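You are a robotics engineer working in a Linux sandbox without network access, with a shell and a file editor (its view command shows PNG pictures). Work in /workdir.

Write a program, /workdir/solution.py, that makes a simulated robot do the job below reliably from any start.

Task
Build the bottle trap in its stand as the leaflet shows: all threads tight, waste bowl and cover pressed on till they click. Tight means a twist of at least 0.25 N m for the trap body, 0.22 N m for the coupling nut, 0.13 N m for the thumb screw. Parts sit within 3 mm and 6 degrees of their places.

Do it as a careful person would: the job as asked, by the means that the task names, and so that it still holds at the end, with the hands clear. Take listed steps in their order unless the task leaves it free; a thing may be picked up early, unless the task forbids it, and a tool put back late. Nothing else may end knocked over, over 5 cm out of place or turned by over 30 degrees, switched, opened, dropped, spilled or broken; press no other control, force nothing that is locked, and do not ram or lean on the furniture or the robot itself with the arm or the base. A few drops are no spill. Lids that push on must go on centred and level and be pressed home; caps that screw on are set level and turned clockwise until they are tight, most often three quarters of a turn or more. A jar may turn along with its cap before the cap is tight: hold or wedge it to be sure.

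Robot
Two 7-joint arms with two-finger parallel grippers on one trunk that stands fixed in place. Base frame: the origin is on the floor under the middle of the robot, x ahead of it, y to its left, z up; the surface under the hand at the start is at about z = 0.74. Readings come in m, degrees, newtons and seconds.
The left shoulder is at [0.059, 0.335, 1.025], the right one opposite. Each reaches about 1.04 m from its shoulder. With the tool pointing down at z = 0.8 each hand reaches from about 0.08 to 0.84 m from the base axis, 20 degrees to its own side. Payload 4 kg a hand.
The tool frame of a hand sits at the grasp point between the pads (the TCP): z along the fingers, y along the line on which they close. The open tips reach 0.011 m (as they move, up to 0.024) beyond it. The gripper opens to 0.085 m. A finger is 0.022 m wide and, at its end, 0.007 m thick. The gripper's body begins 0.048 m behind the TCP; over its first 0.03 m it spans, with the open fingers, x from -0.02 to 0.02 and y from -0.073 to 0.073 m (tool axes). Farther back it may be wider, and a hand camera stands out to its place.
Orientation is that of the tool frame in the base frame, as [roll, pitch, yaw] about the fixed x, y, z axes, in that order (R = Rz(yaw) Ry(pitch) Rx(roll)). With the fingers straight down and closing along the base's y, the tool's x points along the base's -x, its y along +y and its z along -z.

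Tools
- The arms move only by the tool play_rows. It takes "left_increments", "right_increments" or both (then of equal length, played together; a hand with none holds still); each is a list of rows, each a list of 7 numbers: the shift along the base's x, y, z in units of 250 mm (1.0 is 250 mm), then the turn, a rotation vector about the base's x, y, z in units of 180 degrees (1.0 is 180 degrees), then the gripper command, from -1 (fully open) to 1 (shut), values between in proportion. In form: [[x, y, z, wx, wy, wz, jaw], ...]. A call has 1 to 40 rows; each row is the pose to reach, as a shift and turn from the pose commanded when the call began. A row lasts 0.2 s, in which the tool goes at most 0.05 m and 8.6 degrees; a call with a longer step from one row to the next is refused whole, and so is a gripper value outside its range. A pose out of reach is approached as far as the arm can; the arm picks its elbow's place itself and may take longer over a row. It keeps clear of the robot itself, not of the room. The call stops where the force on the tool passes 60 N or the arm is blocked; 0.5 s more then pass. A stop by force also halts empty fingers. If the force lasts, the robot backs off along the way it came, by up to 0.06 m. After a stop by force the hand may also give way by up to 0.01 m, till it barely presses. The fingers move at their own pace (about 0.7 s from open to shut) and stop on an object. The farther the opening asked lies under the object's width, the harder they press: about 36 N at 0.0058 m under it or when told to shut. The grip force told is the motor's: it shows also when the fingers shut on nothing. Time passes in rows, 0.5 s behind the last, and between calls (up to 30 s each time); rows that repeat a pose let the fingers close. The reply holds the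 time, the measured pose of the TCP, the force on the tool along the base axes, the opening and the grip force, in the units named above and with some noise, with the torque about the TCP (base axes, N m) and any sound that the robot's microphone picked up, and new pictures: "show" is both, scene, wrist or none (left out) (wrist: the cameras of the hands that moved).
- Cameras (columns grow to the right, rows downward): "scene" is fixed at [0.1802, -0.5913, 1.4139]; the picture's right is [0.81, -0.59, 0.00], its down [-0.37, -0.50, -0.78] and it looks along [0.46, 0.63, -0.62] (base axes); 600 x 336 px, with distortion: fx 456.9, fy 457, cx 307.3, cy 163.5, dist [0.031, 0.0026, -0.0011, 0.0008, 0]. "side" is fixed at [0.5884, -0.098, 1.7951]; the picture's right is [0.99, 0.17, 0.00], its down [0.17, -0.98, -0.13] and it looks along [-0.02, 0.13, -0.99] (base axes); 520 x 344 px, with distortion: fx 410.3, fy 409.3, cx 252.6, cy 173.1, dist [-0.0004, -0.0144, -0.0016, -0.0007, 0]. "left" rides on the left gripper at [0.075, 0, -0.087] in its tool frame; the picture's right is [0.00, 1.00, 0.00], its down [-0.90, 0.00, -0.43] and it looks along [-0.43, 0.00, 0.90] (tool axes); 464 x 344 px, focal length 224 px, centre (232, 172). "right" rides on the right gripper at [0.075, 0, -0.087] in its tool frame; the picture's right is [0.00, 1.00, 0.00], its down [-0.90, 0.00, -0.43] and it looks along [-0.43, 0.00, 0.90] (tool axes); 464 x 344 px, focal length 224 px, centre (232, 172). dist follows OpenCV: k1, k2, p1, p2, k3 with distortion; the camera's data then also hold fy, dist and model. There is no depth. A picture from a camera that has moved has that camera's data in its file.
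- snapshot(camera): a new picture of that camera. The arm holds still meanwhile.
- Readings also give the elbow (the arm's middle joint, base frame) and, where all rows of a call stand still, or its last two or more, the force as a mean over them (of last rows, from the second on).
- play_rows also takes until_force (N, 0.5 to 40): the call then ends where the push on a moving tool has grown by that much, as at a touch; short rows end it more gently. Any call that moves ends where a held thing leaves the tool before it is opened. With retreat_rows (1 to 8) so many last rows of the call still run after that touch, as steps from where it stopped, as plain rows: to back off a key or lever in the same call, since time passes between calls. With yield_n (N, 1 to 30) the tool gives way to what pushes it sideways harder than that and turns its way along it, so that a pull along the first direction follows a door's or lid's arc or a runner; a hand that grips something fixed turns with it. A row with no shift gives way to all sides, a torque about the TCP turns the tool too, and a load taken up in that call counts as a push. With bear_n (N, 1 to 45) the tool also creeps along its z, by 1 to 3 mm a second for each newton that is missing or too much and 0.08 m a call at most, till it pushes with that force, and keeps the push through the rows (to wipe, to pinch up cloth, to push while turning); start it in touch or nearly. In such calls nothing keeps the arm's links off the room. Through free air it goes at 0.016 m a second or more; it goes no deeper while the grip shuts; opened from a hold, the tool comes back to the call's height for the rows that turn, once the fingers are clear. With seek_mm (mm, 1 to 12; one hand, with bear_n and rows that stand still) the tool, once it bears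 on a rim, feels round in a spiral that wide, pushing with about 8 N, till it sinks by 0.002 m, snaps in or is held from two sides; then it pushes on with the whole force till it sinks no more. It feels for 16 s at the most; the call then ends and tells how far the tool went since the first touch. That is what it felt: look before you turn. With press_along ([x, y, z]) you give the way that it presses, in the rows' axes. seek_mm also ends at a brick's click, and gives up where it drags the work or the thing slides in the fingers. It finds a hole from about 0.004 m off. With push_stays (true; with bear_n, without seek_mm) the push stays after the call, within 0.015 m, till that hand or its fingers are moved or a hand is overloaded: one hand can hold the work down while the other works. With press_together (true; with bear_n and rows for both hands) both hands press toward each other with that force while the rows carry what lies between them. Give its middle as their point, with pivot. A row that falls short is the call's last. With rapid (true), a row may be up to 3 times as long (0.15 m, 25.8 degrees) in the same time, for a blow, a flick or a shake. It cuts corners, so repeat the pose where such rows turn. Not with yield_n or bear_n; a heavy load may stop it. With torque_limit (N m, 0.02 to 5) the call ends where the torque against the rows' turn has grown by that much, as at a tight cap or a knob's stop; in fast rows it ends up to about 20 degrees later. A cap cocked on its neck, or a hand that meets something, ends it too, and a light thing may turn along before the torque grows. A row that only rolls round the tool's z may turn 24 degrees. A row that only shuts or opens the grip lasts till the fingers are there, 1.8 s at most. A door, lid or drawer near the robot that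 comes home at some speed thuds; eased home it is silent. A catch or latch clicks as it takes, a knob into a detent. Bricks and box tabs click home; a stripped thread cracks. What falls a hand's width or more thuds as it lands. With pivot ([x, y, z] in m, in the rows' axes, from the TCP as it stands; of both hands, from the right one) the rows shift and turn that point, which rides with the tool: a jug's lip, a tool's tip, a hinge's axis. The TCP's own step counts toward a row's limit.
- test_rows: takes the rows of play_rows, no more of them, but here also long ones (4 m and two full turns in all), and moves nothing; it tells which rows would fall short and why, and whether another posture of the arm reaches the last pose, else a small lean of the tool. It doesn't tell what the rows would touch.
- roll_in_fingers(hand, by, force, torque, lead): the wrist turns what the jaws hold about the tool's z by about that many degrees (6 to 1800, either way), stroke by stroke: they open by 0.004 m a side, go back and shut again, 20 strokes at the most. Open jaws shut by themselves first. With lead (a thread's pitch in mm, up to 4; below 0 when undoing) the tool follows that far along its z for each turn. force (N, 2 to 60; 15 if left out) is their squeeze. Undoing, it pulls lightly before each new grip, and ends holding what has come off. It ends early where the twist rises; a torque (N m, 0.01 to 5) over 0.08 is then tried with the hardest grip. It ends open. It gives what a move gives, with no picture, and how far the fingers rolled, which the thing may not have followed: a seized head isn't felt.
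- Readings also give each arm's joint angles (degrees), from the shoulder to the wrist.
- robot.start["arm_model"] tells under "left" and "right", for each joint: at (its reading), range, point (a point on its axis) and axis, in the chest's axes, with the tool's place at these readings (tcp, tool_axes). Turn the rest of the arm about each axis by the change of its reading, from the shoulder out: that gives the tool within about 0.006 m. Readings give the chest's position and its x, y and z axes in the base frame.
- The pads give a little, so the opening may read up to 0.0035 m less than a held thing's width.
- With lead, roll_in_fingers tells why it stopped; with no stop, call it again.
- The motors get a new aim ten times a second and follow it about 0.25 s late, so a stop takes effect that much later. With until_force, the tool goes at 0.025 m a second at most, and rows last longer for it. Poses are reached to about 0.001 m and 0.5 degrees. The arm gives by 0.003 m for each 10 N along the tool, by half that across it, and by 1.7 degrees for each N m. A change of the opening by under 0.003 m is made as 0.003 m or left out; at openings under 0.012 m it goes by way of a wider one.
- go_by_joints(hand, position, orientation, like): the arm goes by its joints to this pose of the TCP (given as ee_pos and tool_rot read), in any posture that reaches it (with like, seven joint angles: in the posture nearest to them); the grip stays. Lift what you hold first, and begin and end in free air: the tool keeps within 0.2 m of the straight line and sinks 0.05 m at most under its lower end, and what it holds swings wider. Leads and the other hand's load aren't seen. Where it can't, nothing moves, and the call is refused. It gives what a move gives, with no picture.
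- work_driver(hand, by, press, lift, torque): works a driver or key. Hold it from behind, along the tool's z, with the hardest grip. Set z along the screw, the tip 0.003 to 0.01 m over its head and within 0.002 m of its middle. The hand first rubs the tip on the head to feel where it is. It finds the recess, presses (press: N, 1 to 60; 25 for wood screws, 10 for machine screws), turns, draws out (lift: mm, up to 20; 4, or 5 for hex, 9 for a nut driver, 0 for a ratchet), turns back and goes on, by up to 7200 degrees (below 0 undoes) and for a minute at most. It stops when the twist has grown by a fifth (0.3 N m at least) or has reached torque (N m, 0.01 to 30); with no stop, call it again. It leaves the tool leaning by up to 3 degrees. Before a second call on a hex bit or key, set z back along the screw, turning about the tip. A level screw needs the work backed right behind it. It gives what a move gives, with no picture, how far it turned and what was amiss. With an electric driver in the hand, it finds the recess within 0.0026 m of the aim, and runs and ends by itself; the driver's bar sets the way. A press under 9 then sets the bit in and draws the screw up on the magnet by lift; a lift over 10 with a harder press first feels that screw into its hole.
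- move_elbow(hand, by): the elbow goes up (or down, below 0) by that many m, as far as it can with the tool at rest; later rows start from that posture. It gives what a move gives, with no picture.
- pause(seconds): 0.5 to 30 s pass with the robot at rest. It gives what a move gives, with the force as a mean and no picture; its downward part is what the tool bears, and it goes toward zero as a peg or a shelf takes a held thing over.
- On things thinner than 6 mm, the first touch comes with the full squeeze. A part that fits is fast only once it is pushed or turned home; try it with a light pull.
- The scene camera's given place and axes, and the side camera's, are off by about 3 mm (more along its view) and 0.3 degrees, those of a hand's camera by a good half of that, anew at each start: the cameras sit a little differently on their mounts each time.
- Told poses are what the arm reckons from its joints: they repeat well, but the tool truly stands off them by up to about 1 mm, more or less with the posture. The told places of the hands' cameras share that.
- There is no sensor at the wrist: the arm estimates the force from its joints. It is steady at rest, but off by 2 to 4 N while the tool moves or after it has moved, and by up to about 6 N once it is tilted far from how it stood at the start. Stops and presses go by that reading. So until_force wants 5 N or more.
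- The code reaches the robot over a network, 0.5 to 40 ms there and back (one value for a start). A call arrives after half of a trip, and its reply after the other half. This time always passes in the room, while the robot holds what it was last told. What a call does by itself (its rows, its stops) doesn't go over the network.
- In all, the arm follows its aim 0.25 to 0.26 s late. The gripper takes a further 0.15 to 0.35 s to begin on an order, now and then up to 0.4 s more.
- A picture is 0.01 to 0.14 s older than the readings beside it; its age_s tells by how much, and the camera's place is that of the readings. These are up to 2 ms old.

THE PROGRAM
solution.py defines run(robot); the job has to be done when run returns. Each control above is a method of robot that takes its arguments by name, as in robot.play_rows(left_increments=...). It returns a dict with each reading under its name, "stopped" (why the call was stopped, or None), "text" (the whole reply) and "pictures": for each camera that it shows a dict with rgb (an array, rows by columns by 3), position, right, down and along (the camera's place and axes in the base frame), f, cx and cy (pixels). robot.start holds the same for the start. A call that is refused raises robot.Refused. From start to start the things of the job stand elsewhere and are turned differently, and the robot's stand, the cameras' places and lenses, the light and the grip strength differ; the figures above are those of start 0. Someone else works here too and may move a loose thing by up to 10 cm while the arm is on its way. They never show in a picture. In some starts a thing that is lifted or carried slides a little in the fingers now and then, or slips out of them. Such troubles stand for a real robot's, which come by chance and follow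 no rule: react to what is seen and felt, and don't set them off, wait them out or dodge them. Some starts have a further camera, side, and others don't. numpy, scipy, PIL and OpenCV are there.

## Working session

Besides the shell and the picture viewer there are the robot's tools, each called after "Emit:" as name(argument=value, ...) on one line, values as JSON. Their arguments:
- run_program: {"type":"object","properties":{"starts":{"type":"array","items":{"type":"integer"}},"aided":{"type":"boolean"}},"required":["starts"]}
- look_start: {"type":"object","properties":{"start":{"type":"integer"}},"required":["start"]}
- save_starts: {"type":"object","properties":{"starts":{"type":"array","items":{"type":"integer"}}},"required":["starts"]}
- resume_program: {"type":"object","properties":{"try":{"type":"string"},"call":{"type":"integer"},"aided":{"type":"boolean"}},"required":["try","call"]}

Start 0 reads:
clock: 0.0
left_ee_pos: [0.502, 0.2084, 1.0545]
left_tool_rot: [180.0, 0.0, -180.0]
left_force: [0.0, 0.0, 0.0]
left_ft_torque: [0.0, 0.0, 0.0]
left_width: 0.0852
left_grasp_force: 0.2
left_joint angles: [-8.8, 25.1, -38.0, 78.3, 15.4, 81.7, 151.3]
left_elbow: [0.232, 0.364, 1.4069]
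right_ee_pos: [0.4378, -0.1426, 1.1023]
right_tool_rot: [180.0, 0.1, 179.9]
right_force: [0.0, 0.0, 0.0]
right_ft_torque: [0.0, 0.0, 0.0]
right_width: 0.0852
right_grasp_force: 0.1
right_joint angles: [-0.5, 18.8, -38.8, 77.8, 11.6, 87.4, 142.7]
right_elbow: [0.1909, -0.338, 1.4237]
chest position: [0.0001, -0.0, 1.0248]
chest axes: [[1.0, 0.0, 0.0], [0.0, 1.0, 0.0], [0.0, 0.0, 1.0]]
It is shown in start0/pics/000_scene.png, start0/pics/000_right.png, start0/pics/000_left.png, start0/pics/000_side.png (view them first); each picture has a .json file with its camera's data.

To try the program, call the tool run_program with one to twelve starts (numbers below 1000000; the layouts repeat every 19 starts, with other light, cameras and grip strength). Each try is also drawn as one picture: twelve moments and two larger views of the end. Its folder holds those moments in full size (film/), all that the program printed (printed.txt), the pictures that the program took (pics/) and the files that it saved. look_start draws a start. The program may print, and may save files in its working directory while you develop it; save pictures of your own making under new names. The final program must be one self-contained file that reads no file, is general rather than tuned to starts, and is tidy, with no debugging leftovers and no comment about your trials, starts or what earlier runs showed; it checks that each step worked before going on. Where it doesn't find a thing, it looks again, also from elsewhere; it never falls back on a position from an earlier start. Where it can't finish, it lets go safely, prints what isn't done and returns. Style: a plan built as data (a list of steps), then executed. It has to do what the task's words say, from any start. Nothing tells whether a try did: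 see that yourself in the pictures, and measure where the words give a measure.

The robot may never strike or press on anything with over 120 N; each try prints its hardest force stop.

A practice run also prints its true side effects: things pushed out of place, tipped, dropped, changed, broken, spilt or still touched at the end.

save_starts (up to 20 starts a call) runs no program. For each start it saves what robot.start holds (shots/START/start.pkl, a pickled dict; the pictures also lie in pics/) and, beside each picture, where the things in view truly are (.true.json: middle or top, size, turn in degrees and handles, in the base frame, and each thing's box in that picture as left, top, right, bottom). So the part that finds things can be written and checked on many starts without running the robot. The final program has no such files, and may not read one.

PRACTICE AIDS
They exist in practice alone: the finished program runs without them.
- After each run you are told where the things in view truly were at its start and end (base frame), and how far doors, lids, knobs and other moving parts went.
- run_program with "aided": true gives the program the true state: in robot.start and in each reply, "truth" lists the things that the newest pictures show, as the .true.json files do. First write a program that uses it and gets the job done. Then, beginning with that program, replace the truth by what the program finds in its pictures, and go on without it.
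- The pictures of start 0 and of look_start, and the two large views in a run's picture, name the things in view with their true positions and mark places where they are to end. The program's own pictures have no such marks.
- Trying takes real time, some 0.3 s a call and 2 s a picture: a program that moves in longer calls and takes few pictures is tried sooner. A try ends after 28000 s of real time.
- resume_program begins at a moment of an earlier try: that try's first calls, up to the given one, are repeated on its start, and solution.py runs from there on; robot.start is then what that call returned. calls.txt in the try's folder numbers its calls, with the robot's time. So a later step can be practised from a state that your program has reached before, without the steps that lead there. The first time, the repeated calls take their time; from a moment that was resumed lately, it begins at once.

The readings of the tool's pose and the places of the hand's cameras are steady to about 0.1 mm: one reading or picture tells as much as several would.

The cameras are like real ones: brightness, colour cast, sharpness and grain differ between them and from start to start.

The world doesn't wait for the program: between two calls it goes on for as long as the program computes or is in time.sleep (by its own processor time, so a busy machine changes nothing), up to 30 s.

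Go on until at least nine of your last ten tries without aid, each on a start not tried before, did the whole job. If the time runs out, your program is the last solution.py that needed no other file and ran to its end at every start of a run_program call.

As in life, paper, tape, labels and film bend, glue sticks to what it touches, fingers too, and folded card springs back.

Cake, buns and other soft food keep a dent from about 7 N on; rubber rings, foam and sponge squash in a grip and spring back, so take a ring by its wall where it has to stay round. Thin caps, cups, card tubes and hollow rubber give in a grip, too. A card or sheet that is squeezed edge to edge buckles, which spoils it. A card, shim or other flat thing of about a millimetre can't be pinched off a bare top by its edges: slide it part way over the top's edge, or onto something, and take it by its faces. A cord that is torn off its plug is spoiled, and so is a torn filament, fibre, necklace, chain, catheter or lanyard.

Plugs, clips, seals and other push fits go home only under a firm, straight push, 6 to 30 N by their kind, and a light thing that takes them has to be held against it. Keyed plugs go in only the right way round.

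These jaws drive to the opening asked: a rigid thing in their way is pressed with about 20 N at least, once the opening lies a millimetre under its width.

```bash
cd /workdir; ls -laR . | head -50; cat start0/pics/*.json; nproc; free -g; python3 -c "import numpy, scipy, cv2, PIL; print(numpy.__version__, scipy.__version__, cv2.__version__, PIL.__version__)"; python3 --version
```

```text
.:
total 16
drwxr-xr-x  4 agent agent 4096 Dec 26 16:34 .
drwxr-xr-x 22 root  root  4096 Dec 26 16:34 ..
drwxr-xr-x  2 agent agent 4096 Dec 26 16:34 pics
drwxr-xr-x  3 agent agent 4096 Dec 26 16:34 start0

./pics:
total 8
drwxr-xr-x 2 agent agent 4096 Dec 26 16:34 .
drwxr-xr-x 4 agent agent 4096 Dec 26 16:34 ..

./start0:
total 12
drwxr-xr-x 3 agent agent 4096 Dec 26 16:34 .
drwxr-xr-x 4 agent agent 4096 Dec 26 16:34 ..
drwxr-xr-x 2 agent agent 4096 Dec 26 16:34 pics

./start0/pics:
total 1140
drwxr-xr-x 2 agent agent   4096 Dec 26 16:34 .
drwxr-xr-x 3 agent agent   4096 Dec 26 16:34 ..
-rw-r--r-- 1 agent agent    195 Jan  1  1970 000_left.json
-rw-r--r-- 1 agent agent 249007 Jan  1  1970 000_left.png
-rw-r--r-- 1 agent agent    192 Jan  1  1970 000_right.json
-rw-r--r-- 1 agent agent 232148 Jan  1  1970 000_right.png
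-rw-r--r-- 1 agent agent    275 Jan  1  1970 000_scene.json
-rw-r--r-- 1 agent agent 343047 Jan  1  1970 000_scene.png
-rw-r--r-- 1 agent agent    278 Jan  1  1970 000_side.json
-rw-r--r-- 1 agent agent 313714 Jan  1  1970 000_side.png
{"position": [0.4283, 0.2076, 1.1416], "right": [0.0012, 1.0, 0.0011], "down": [0.9029, -0.0015, 0.4298], "along": [0.4298, 0.0005, -0.9029], "f": 224.1, "cx": 232.0, "cy": 172.0, "age_s": 0.043}{"position": [0.3625, -0.1426, 1.1891], "right": [0.002, 1.0, 0.0008], "down": [0.9028, -0.0022, 0.43], "along": [0.43, -0.0001, -0.9028], "f": 224.1, "cx": 232.0, "cy": 172.0, "age_s": 0.053}{"position": [0.1802, -0.5913, 1.4139], "right": [0.8086, -0.5884, 0.0], "down": [-0.3652, -0.5019, -0.784], "along": [0.4613, 0.6339, -0.6207], "f": 456.9, "cx": 307.3, "cy": 163.5, "fy": 457.0, "dist": [0.031, 0.0026, -0.0011, 0.0008, 0], "model": "radial", "age_s": 0.043}{"position": [0.5884, -0.098, 1.7951], "right": [0.9853, 0.1707, 0.0], "down": [0.1693, -0.9769, -0.1305], "along": [-0.0223, 0.1286, -0.9915], "f": 410.3, "cx": 252.6, "cy": 173.1, "fy": 409.3, "dist": [-0.0004, -0.0144, -0.0016, -0.0007, 0], "model": "radial", "age_s": 0.034}2
               total        used        free      shared  buff/cache   available
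Mem:               3           0           3           0           0           3
Swap:              0           0           0
2.3.5 1.16.1 4.12.0 12.3.0
Python 3.13.15
```

View /workdir/start0/pics/000_scene.png

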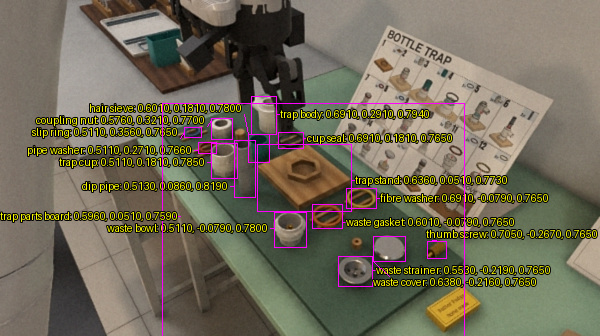

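View /workdir/start0/pics/000_right.png

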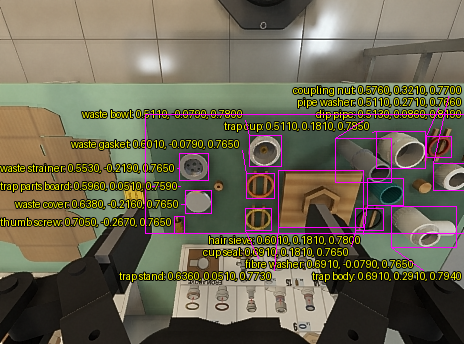

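View /workdir/start0/pics/000_left.png

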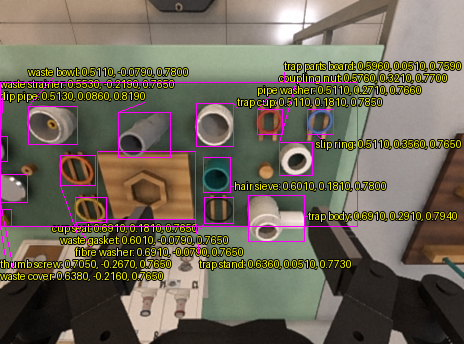

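View /workdir/start0/pics/000_side.png

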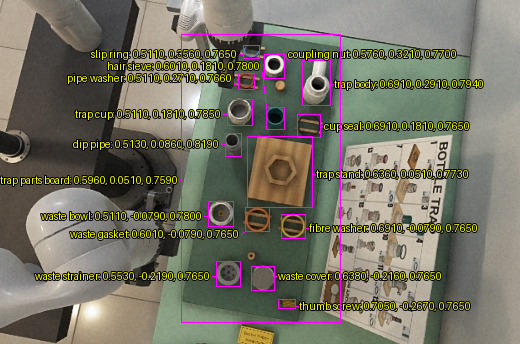

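Emit:
save_starts(starts=[0,1,2,3,4,5,6,7,8,9,10,11,12,13,14,15,16,17,18])

```text
shots/0: start.pkl, pics/000_scene.true.json, pics/000_right.true.json, pics/000_left.true.json, pics/000_side.true.json
shots/1: start.pkl, pics/000_scene.true.json, pics/000_right.true.json, pics/000_left.true.json, pics/000_side.true.json
shots/2: start.pkl, pics/000_scene.true.json, pics/000_right.true.json, pics/000_left.true.json, pics/000_side.true.json
shots/3: start.pkl, pics/000_scene.true.json, pics/000_right.true.json, pics/000_left.true.json, pics/000_side.true.json
shots/4: start.pkl, pics/000_scene.true.json, pics/000_right.true.json, pics/000_left.true.json, pics/000_side.true.json
shots/5: start.pkl, pics/000_scene.true.json, pics/000_right.true.json, pics/000_left.true.json, pics/000_side.true.json
shots/6: start.pkl, pics/000_scene.true.json, pics/000_right.true.json, pics/000_left.true.json, pics/000_side.true.json
shots/7: start.pkl, pics/000_scene.true.json, pics/000_right.true.json, pics/000_left.true.json, pics/000_side.true.json
shots/8: start.pkl, pics/000_scene.true.json, pics/000_right.true.json, pics/000_left.true.json, pics/000_side.true.json
shots/9: start.pkl, pics/000_scene.true.json, pics/000_right.true.json, pics/000_left.true.json, pics/000_side.true.json
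shots/10: start.pkl, pics/000_scene.true.json, pics/000_right.true.json, pics/000_left.true.json, pics/000_side.true.json
shots/11: start.pkl, pics/000_scene.true.json, pics/000_right.true.json, pics/000_left.true.json, pics/000_side.true.json
shots/12: start.pkl, pics/000_scene.true.json, pics/000_right.true.json, pics/000_left.true.json, pics/000_side.true.json
shots/13: start.pkl, pics/000_scene.true.json, pics/000_right.true.json, pics/000_left.true.json, pics/000_side.true.json
shots/14: start.pkl, pics/000_scene.true.json, pics/000_right.true.json, pics/000_left.true.json, pics/000_side.true.json
shots/15: start.pkl, pics/000_scene.true.json, pics/000_right.true.json, pics/000_left.true.json, pics/000_side.true.json
shots/16: start.pkl, pics/000_scene.true.json, pics/000_right.true.json, pics/000_left.true.json, pics/000_side.true.json
shots/17: start.pkl, pics/000_scene.true.json, pics/000_right.true.json, pics/000_left.true.json, pics/000_side.true.json
shots/18: start.pkl, pics/000_scene.true.json, pics/000_right.true.json, pics/000_left.true.json, pics/000_side.true.json
```

```bash
cd /workdir; ls shots/0 shots/0/pics; cat shots/0/pics/000_scene.true.json; echo; python3 -c "
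import pickle
s=pickle.load(open('shots/0/start.pkl','rb'))
for k,v in s.items():
    if k=='pictures':
        for c,p in v.items(): print(c,{kk:(vv.shape if kk=='rgb' else vv) for kk,vv in p.items()})
    else: print(k,':',v)
"
```

```text
shots/0:
pics
start.pkl

shots/0/pics:
000_left.json
000_left.png
000_left.true.json
000_right.json
000_right.png
000_right.true.json
000_scene.json
000_scene.png
000_scene.true.json
000_side.json
000_side.png
000_side.true.json
{"time_s": 0.0, "things": [{"name": "trap cup", "centre": [0.511, 0.181, 0.785], "size": [0.059, 0.059, 0.058], "yaw": -90.0, "tilt": 0, "foot_top_z": [0.756, 0.814], "box": [211, 143, 237, 178]}, {"name": "hair sieve", "centre": [0.601, 0.181, 0.78], "size": [0.045, 0.045, 0.049], "yaw": -90.0, "tilt": 0, "foot_top_z": [0.756, 0.805], "box": [248, 134, 269, 162]}, {"name": "cup seal", "centre": [0.691, 0.181, 0.765], "size": [0.06, 0.06, 0.005], "yaw": -90.0, "tilt": 0, "foot_top_z": [0.763, 0.768], "box": [278, 132, 303, 148]}, {"name": "dip pipe", "centre": [0.513, 0.086, 0.819], "size": [0.039, 0.039, 0.127], "yaw": -21.0, "tilt": 0, "foot_top_z": [0.756, 0.883], "box": [234, 140, 255, 197]}, {"name": "pipe washer", "centre": [0.511, 0.271, 0.766], "size": [0.041, 0.041, 0.007], "yaw": -90.0, "tilt": 0, "foot_top_z": [0.763, 0.77], "box": [198, 142, 216, 153]}, {"name": "slip ring", "centre": [0.511, 0.356, 0.765], "size": [0.041, 0.041, 0.005], "yaw": -90.0, "tilt": 0, "foot_top_z": [0.763, 0.768], "box": [184, 127, 201, 137]}, {"name": "waste gasket", "centre": [0.601, -0.079, 0.765], "size": [0.06, 0.06, 0.005], "yaw": -90.0, "tilt": 0, "foot_top_z": [0.763, 0.768], "box": [312, 204, 342, 228]}, {"name": "fibre washer", "centre": [0.691, -0.079, 0.765], "size": [0.06, 0.06, 0.004], "yaw": -90.0, "tilt":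 0, "foot_top_z": [0.763, 0.767], "box": [346, 188, 376, 208]}, {"name": "waste strainer", "centre": [0.553, -0.219, 0.765], "size": [0.06, 0.06, 0.019], "yaw": 159.0, "tilt": 0, "foot_top_z": [0.756, 0.775], "box": [338, 256, 372, 286]}, {"name": "trap body", "centre": [0.691, 0.291, 0.794], "size": [0.1, 0.06, 0.076], "yaw": 90.0, "tilt": 0, "foot_top_z": [0.756, 0.832], "box": [251, 96, 276, 134]}, {"name": "coupling nut", "centre": [0.576, 0.321, 0.77], "size": [0.051, 0.051, 0.029], "yaw": 169.0, "tilt": 0, "foot_top_z": [0.756, 0.785], "box": [211, 118, 232, 139]}, {"name": "waste bowl", "centre": [0.511, -0.079, 0.78], "size": [0.06, 0.06, 0.048], "yaw": -90.0, "tilt": 0, "foot_top_z": [0.756, 0.804], "box": [274, 212, 306, 247]}, {"name": "thumb screw", "centre": [0.705, -0.267, 0.765], "size": [0.018, 0.018, 0.043], "yaw": -179.0, "tilt": 90, "foot_top_z": [0.756, 0.774], "box": [427, 241, 446, 258]}, {"name": "waste cover", "centre": [0.638, -0.216, 0.765], "size": [0.058, 0.058, 0.019], "yaw": 0.0, "tilt": 0, "foot_top_z": [0.756, 0.775], "box": [373, 236, 405, 261]}, {"name": "trap stand", "centre": [0.636, 0.051, 0.773], "size": [0.16, 0.14, 0.034], "yaw": -90.0, "tilt": 0, "foot_top_z": [0.756, 0.79], "box": [257, 144, 351, 211]}, {"name": "trap parts board", "centre": [0.596, 0.051, 0.759], "size": [0.72, 0.29, 0.038], "yaw": -90.0, "tilt": 0, "foot_top_z": [0.74, 0.778], "box": [162, 103, 464, 338]}]}
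stopped : None
text : clock: 0.0
left_ee_pos: [0.502, 0.2084, 1.0545]
left_tool_rot: [180.0, 0.0, -180.0]
left_force: [0.0, 0.0, 0.0]
left_ft_torque: [0.0, 0.0, 0.0]
left_width: 0.0852
left_grasp_force: 0.2
left_joint angles: [-8.8, 25.1, -38.0, 78.3, 15.4, 81.7, 151.3]
left_elbow: [0.232, 0.364, 1.4069]
right_ee_pos: [0.4378, -0.1426, 1.1023]
right_tool_rot: [180.0, 0.1, 179.9]
right_force: [0.0, 0.0, 0.0]
right_ft_torque: [0.0, 0.0, 0.0]
right_width: 0.0852
right_grasp_force: 0.1
right_joint angles: [-0.5, 18.8, -38.8, 77.8, 11.6, 87.4, 142.7]
right_elbow: [0.1909, -0.338, 1.4237]
chest position: [0.0001, -0.0, 1.0248]
chest axes: [[1.0, 0.0, 0.0], [0.0, 1.0, 0.0], [0.0, 0.0, 1.0]]
clock : 0.0
left_ee_pos : [0.502, 0.2084, 1.0545]
left_tool_rot : [180.0, 0.0, -180.0]
left_force : [0.0, 0.0, 0.0]
left_ft_torque : [0.0, 0.0, 0.0]
left_width : 0.0852
left_grasp_force : 0.2
left_joint angles : [-8.8, 25.1, -38.0, 78.3, 15.4, 81.7, 151.3]
left_elbow : [0.232, 0.364, 1.4069]
right_ee_pos : [0.4378, -0.1426, 1.1023]
right_tool_rot : [180.0, 0.1, 179.9]
right_force : [0.0, 0.0, 0.0]
right_ft_torque : [0.0, 0.0, 0.0]
right_width : 0.0852
right_grasp_force : 0.1
right_joint angles : [-0.5, 18.8, -38.8, 77.8, 11.6, 87.4, 142.7]
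right_elbow : [0.1909, -0.338, 1.4237]
chest position : [0.0001, -0.0, 1.0248]
chest axes : [[1.0, 0.0, 0.0], [0.0, 1.0, 0.0], [0.0, 0.0, 1.0]]
scene {'position': array([ 0.1802, -0.5913,  1.4139]), 'right': array([ 0.8086, -0.5884,  0.    ]), 'down': array([-0.3652, -0.5019, -0.784 ]), 'along': array([ 0.4613,  0.6339, -0.6207]), 'f': 456.9, 'cx': 307.3, 'cy': 163.5, 'fy': 457.0, 'dist': array([ 0.031 ,  0.0026, -0.0011,  0.0008,  0.    ]), 'model': 'radial', 'age_s': 0.043, 'rgb': (336, 600, 3)}
right {'position': array([ 0.3625, -0.1426,  1.1891]), 'right': array([2.e-03, 1.e+00, 8.e-04]), 'down': array([ 0.9028, -0.0022,  0.43  ]), 'along': array([ 4.300e-01, -1.000e-04, -9.028e-01]), 'f': 224.1, 'cx': 232.0, 'cy': 172.0, 'age_s': 0.053, 'rgb': (344, 464, 3)}
left {'position': array([0.4283, 0.2076, 1.1416]), 'right': array([0.0012, 1.    , 0.0011]), 'down': array([ 0.9029, -0.0015,  0.4298]), 'along': array([ 4.298e-01,  5.000e-04, -9.029e-01]), 'f': 224.1, 'cx': 232.0, 'cy': 172.0, 'age_s': 0.043, 'rgb': (344, 464, 3)}
side {'position': array([ 0.5884, -0.098 ,  1.7951]), 'right': array([0.9853, 0.1707, 0.    ]), 'down': array([ 0.1693, -0.9769, -0.1305]), 'along': array([-0.0223,  0.1286, -0.9915]), 'f': 410.3, 'cx': 252.6, 'cy': 173.1, 'fy': 409.3, 'dist': array([-0.0004, -0.0144, -0.0016, -0.0007,  0.    ]), 'model': 'radial', 'age_s': 0.034, 'rgb': (344, 520, 3)}
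arm_model : {'left': {'at': [-8.83, 25.11, -38.02, 78.31, 15.36, 81.7, 151.29], 'range': [[-175.0, 175.0], [-126.0, 126.0], [-175.0, 175.0], [2.0, 145.0], [-175.0, 175.0], [-117.0, 117.0], [-175.0, 175.0]], 'point': [[0.06, 0.33, -0.1284], [0.0592, 0.3353, 0.0], [0.1464, 0.3553, 0.1905], [0.2319, 0.3635, 0.3827], [0.41, 0.2589, 0.3543], [0.5019, 0.2083, 0.3391], [0.5019, 0.2082, 0.1716]], 'axis': [[0.0, 0.0, -1.0], [-0.1535, 0.9882, 0.0], [0.4194, 0.0651, 0.9055], [0.4302, 0.864, -0.2614], [0.8678, -0.4756, -0.1439], [0.4807, 0.8769, 0.0007], [0.0007, 0.0004, -1.0]], 'slides': [False, False, False, False, False, False, False], 'tcp': [0.502, 0.2083, 0.0296], 'tool_axes': [[-1.0, 0.0005, -0.0007], [0.0005, 1.0, 0.0004], [0.0007, 0.0004, -1.0]]}, 'right': {'at': [-0.51, 18.76, -38.75, 77.77, 11.64, 87.39, 142.67], 'range': [[-175.0, 175.0], [-126.0, 126.0], [-175.0, 175.0], [2.0, 145.0], [-175.0, 175.0], [-117.0, 117.0], [-175.0, 175.0]], 'point': [[0.06, -0.33, -0.1284], [0.06, -0.3354, 0.0], [0.1275, -0.3424, 0.1992], [0.1915, -0.338, 0.3997], [0.3535, -0.2069, 0.3917], [0.4376, -0.1427, 0.387], [0.4377, -0.1425, 0.2195]], 'axis': [[0.0, 0.0, 1.0], [0.0089, 1.0, 0.0], [-0.3216, 0.0029, -0.9469], [-0.5857, 0.7851, 0.2013], [-0.7952, -0.6047, 0.0446], [-0.6053, 0.796, -0.0003], [-0.0009, -0.0003, 1.0]], 'slides': [False, False, False, False, False, False, False], 'tcp': [0.4378, -0.1425, 0.0775], 'tool_axes': [[-1.0, 0.0015, -0.0009], [0.0015, 1.0, 0.0003], [0.0009, 0.0003, -1.0]]}}
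```

```bash
cd /workdir; mkdir -p v; python3 -c "
import cv2, numpy as np
for cam in ['scene','side','left','right']:
    im=cv2.imread(f'shots/0/pics/000_{cam}.png')
    cv2.imwrite(f'v/s0_{cam}.png',cv2.resize(im,None,fx=3,fy=3,interpolation=cv2.INTER_CUBIC))
rows=[]
for r in range(5):
    row=[]
    for c in range(4):
        i=r*4+c
        im=cv2.imread(f'shots/{i}/pics/000_scene.png') if i<19 else np.zeros((336,600,3),np.uint8)
        im=cv2.resize(im,(500,280))
        cv2.putText(im,str(i),(5,25),0,1,(0,255,255),2)
        row.append(im)
    rows.append(np.hstack(row))
cv2.imwrite('v/all_scene.png',np.vstack(rows))
"
```

```text
(no output)
```

View /workdir/v/s0_scene.png

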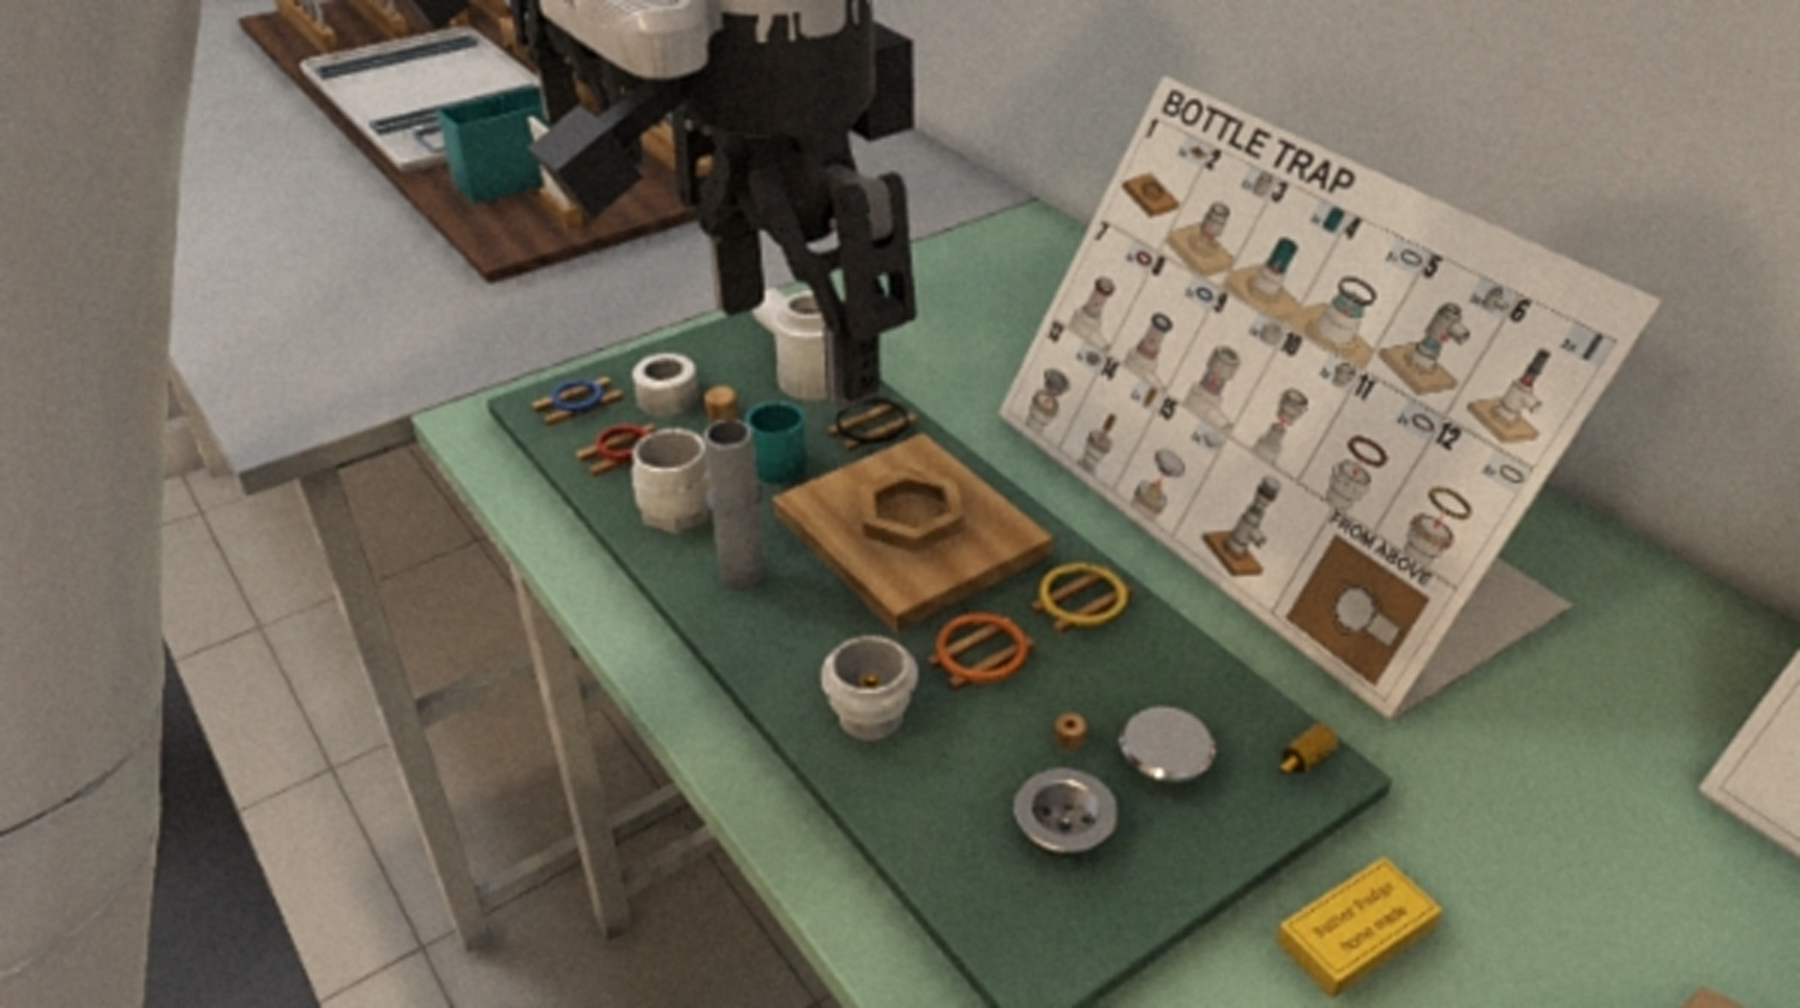

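View /workdir/v/all_scene.png

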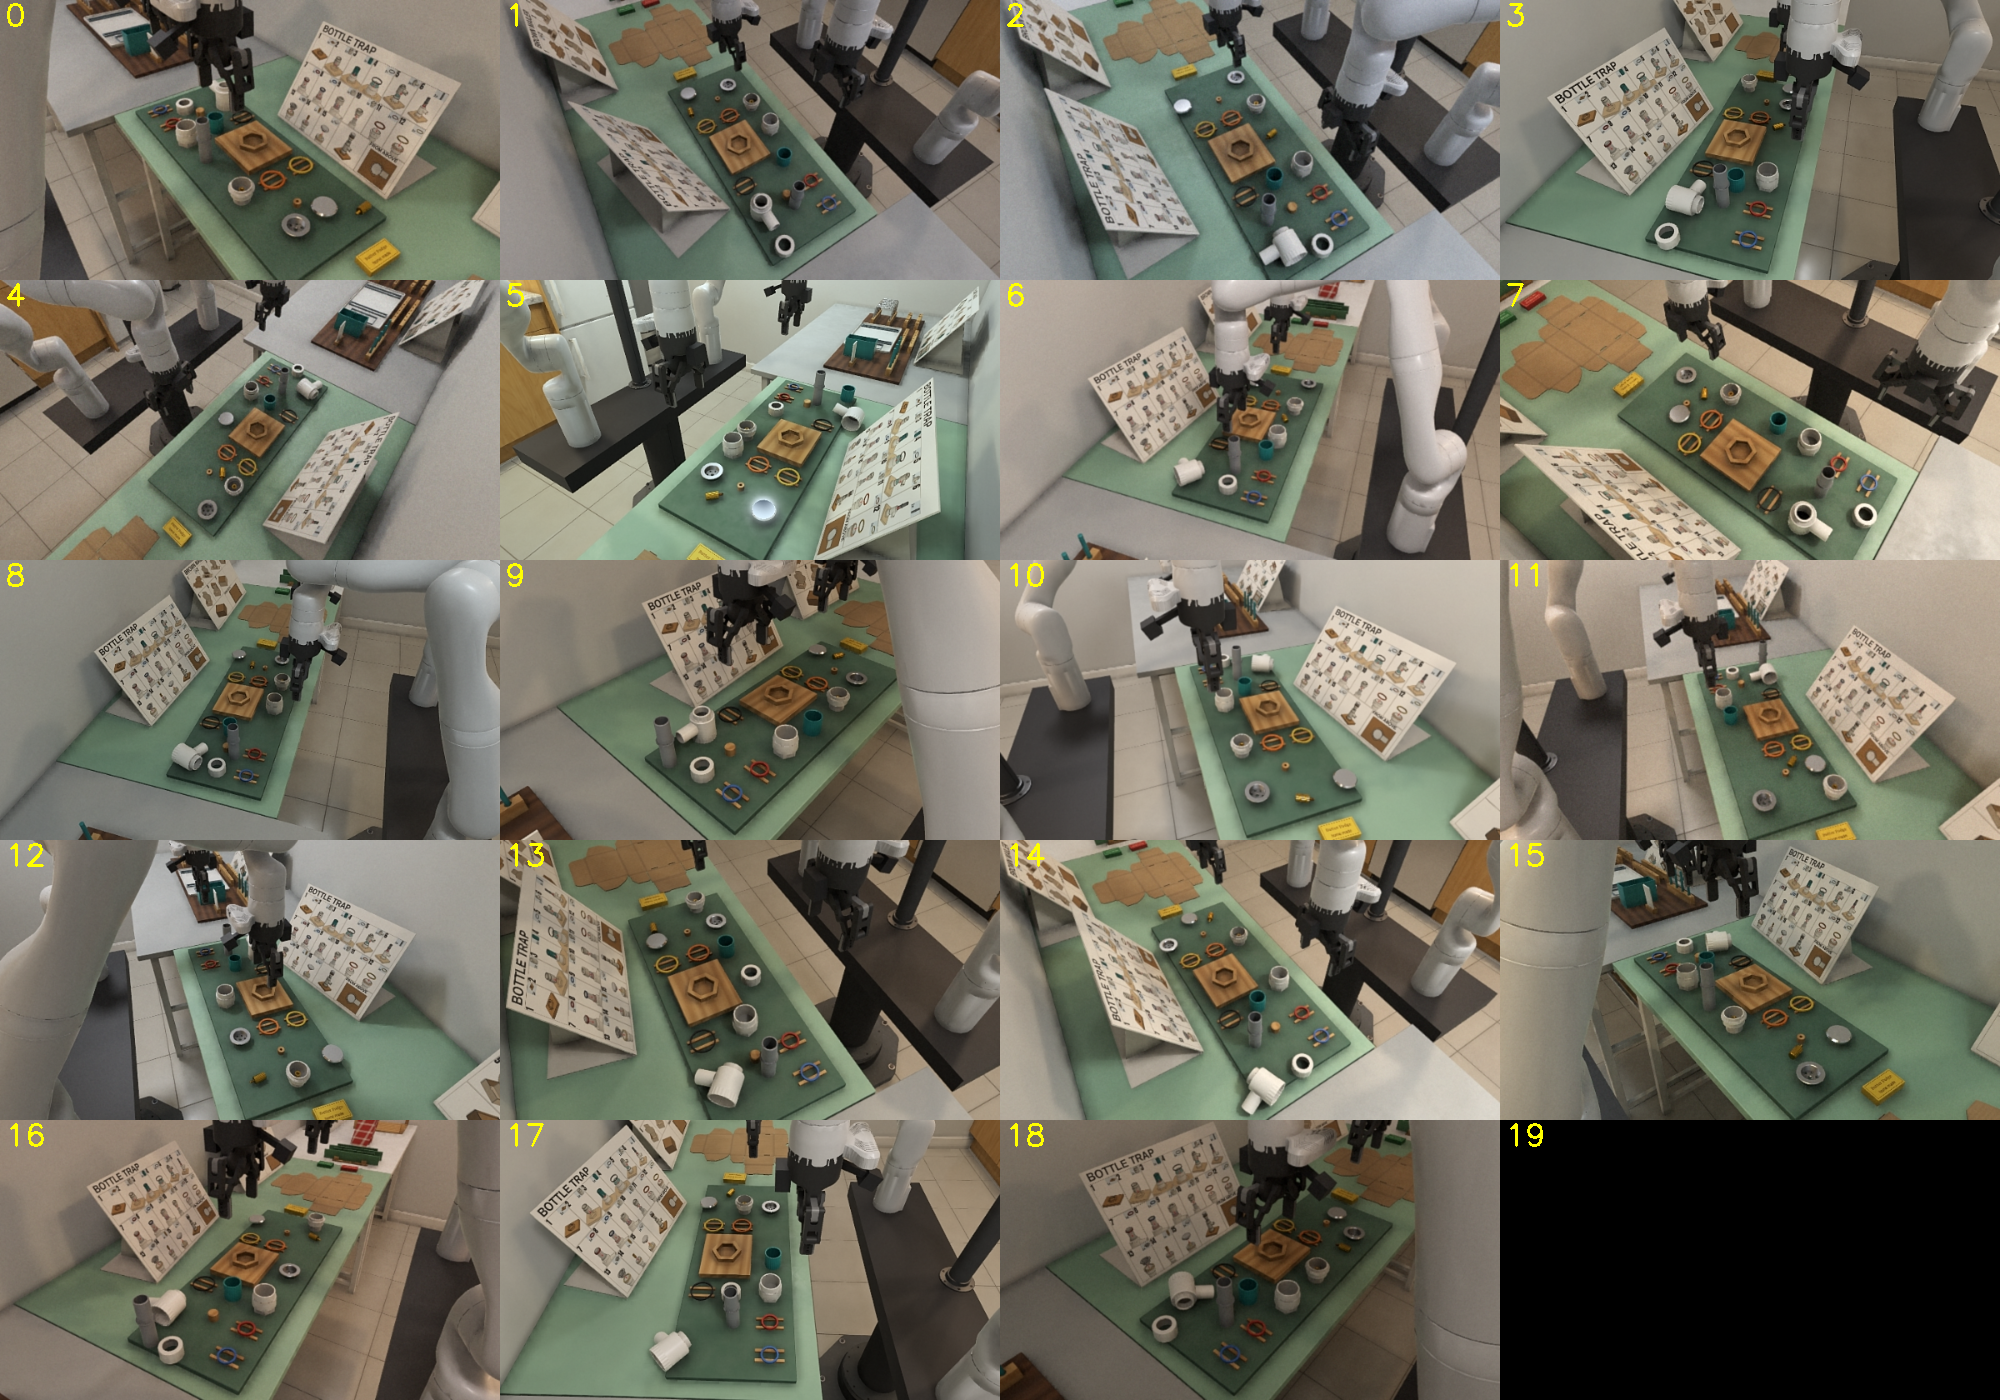

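```bash
cd /workdir; cat > tab.py <<'E'
import json,glob,numpy as np,pickle
T={}
for s in range(19):
    d={}
    for f in glob.glob(f'shots/{s}/pics/*.true.json'):
        for t in json.load(open(f))['things']:
            d[t['name']]=t
    T[s]=d
names=list(T[0].keys())
allnames=set(n for d in T.values() for n in d)
print(allnames)
for s in range(19):
    st=pickle.load(open(f'shots/{s}/start.pkl','rb'))
    print(s,T[s]['trap parts board']['centre'],T[s]['trap parts board']['yaw'],T[s]['trap stand']['centre'],T[s]['trap stand']['yaw'],st['left_ee_pos'],st['right_ee_pos'],st['chest position'],list(st['pictures']))
for n in sorted(allnames):
    print(n)
    for s in range(19):
        if n not in T[s]: print('  ',s,'--');continue
        t=T[s][n];b=T[s]['trap stand']
        a=np.radians(b['yaw']+90);R=np.array([[np.cos(a),np.sin(a)],[-np.sin(a),np.cos(a)]])
        rel=R@(np.array(t['centre'][:2])-b['centre'][:2])
        print('  ',s,np.round(rel*1000).astype(int),'yaw',round(t['yaw']-b['yaw']),'tilt',t['tilt'],np.round((np.array(t['foot_top_z'])-b['foot_top_z'][0])*1000).astype(int),end=' |')
        if s%3==2: print()
    print()
E
python3 tab.py
```

```text
{'trap cup', 'waste strainer', 'dip pipe', 'trap stand', 'pipe washer', 'coupling nut', 'fudge box', 'waste gasket', 'slip ring', 'trap body', 'waste bowl', 'waste cover', 'hair sieve', 'thumb screw', 'cup seal', 'trap parts board', 'fibre washer'}
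0 [0.596, 0.051, 0.759] -90.0 [0.636, 0.051, 0.773] -90.0 [0.502, 0.2084, 1.0545] [0.4378, -0.1426, 1.1023] [0.0001, -0.0, 1.0248] ['scene', 'right', 'left', 'side']
1 [0.546, 0.001, 0.759] -90.0 [0.586, 0.001, 0.773] -90.0 [0.4283, 0.1675, 1.0973] [0.5247, -0.1405, 1.0025] [-0.0003, -0.0, 1.0249] ['scene', 'right', 'left', 'side']
2 [0.546, 0.051, 0.759] -90.0 [0.586, 0.051, 0.773] -90.0 [0.4658, 0.2798, 1.0294] [0.5354, -0.0915, 1.0109] [0.0001, 0.0, 1.0247] ['scene', 'right', 'left', 'side']
3 [0.596, -0.049, 0.759] -90.0 [0.636, -0.049, 0.773] -90.0 [0.4302, 0.1617, 1.0541] [0.5175, -0.1633, 1.0004] [-0.0, 0.0, 1.0248] ['scene', 'right', 'left', 'side']
4 [0.596, -0.049, 0.759] -90.0 [0.636, -0.049, 0.773] -90.0 [0.5064, 0.1962, 1.0417] [0.4937, -0.2276, 1.0308] [-0.0001, 0.0001, 1.0248] ['scene', 'right', 'left', 'side']Traceback (most recent call last):
  File "/workdir/tab.py", line 14, in <module>
    print(s,T[s]['trap parts board']['centre'],T[s]['trap parts board']['yaw'],T[s]['trap stand']['centre'],T[s]['trap stand']['yaw'],st['left_ee_pos'],st['right_ee_pos'],st['chest position'],list(st['pictures']))
                                                                               ~~~~^^^^^^^^^^^^^^
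KeyError: 'trap stand'
```

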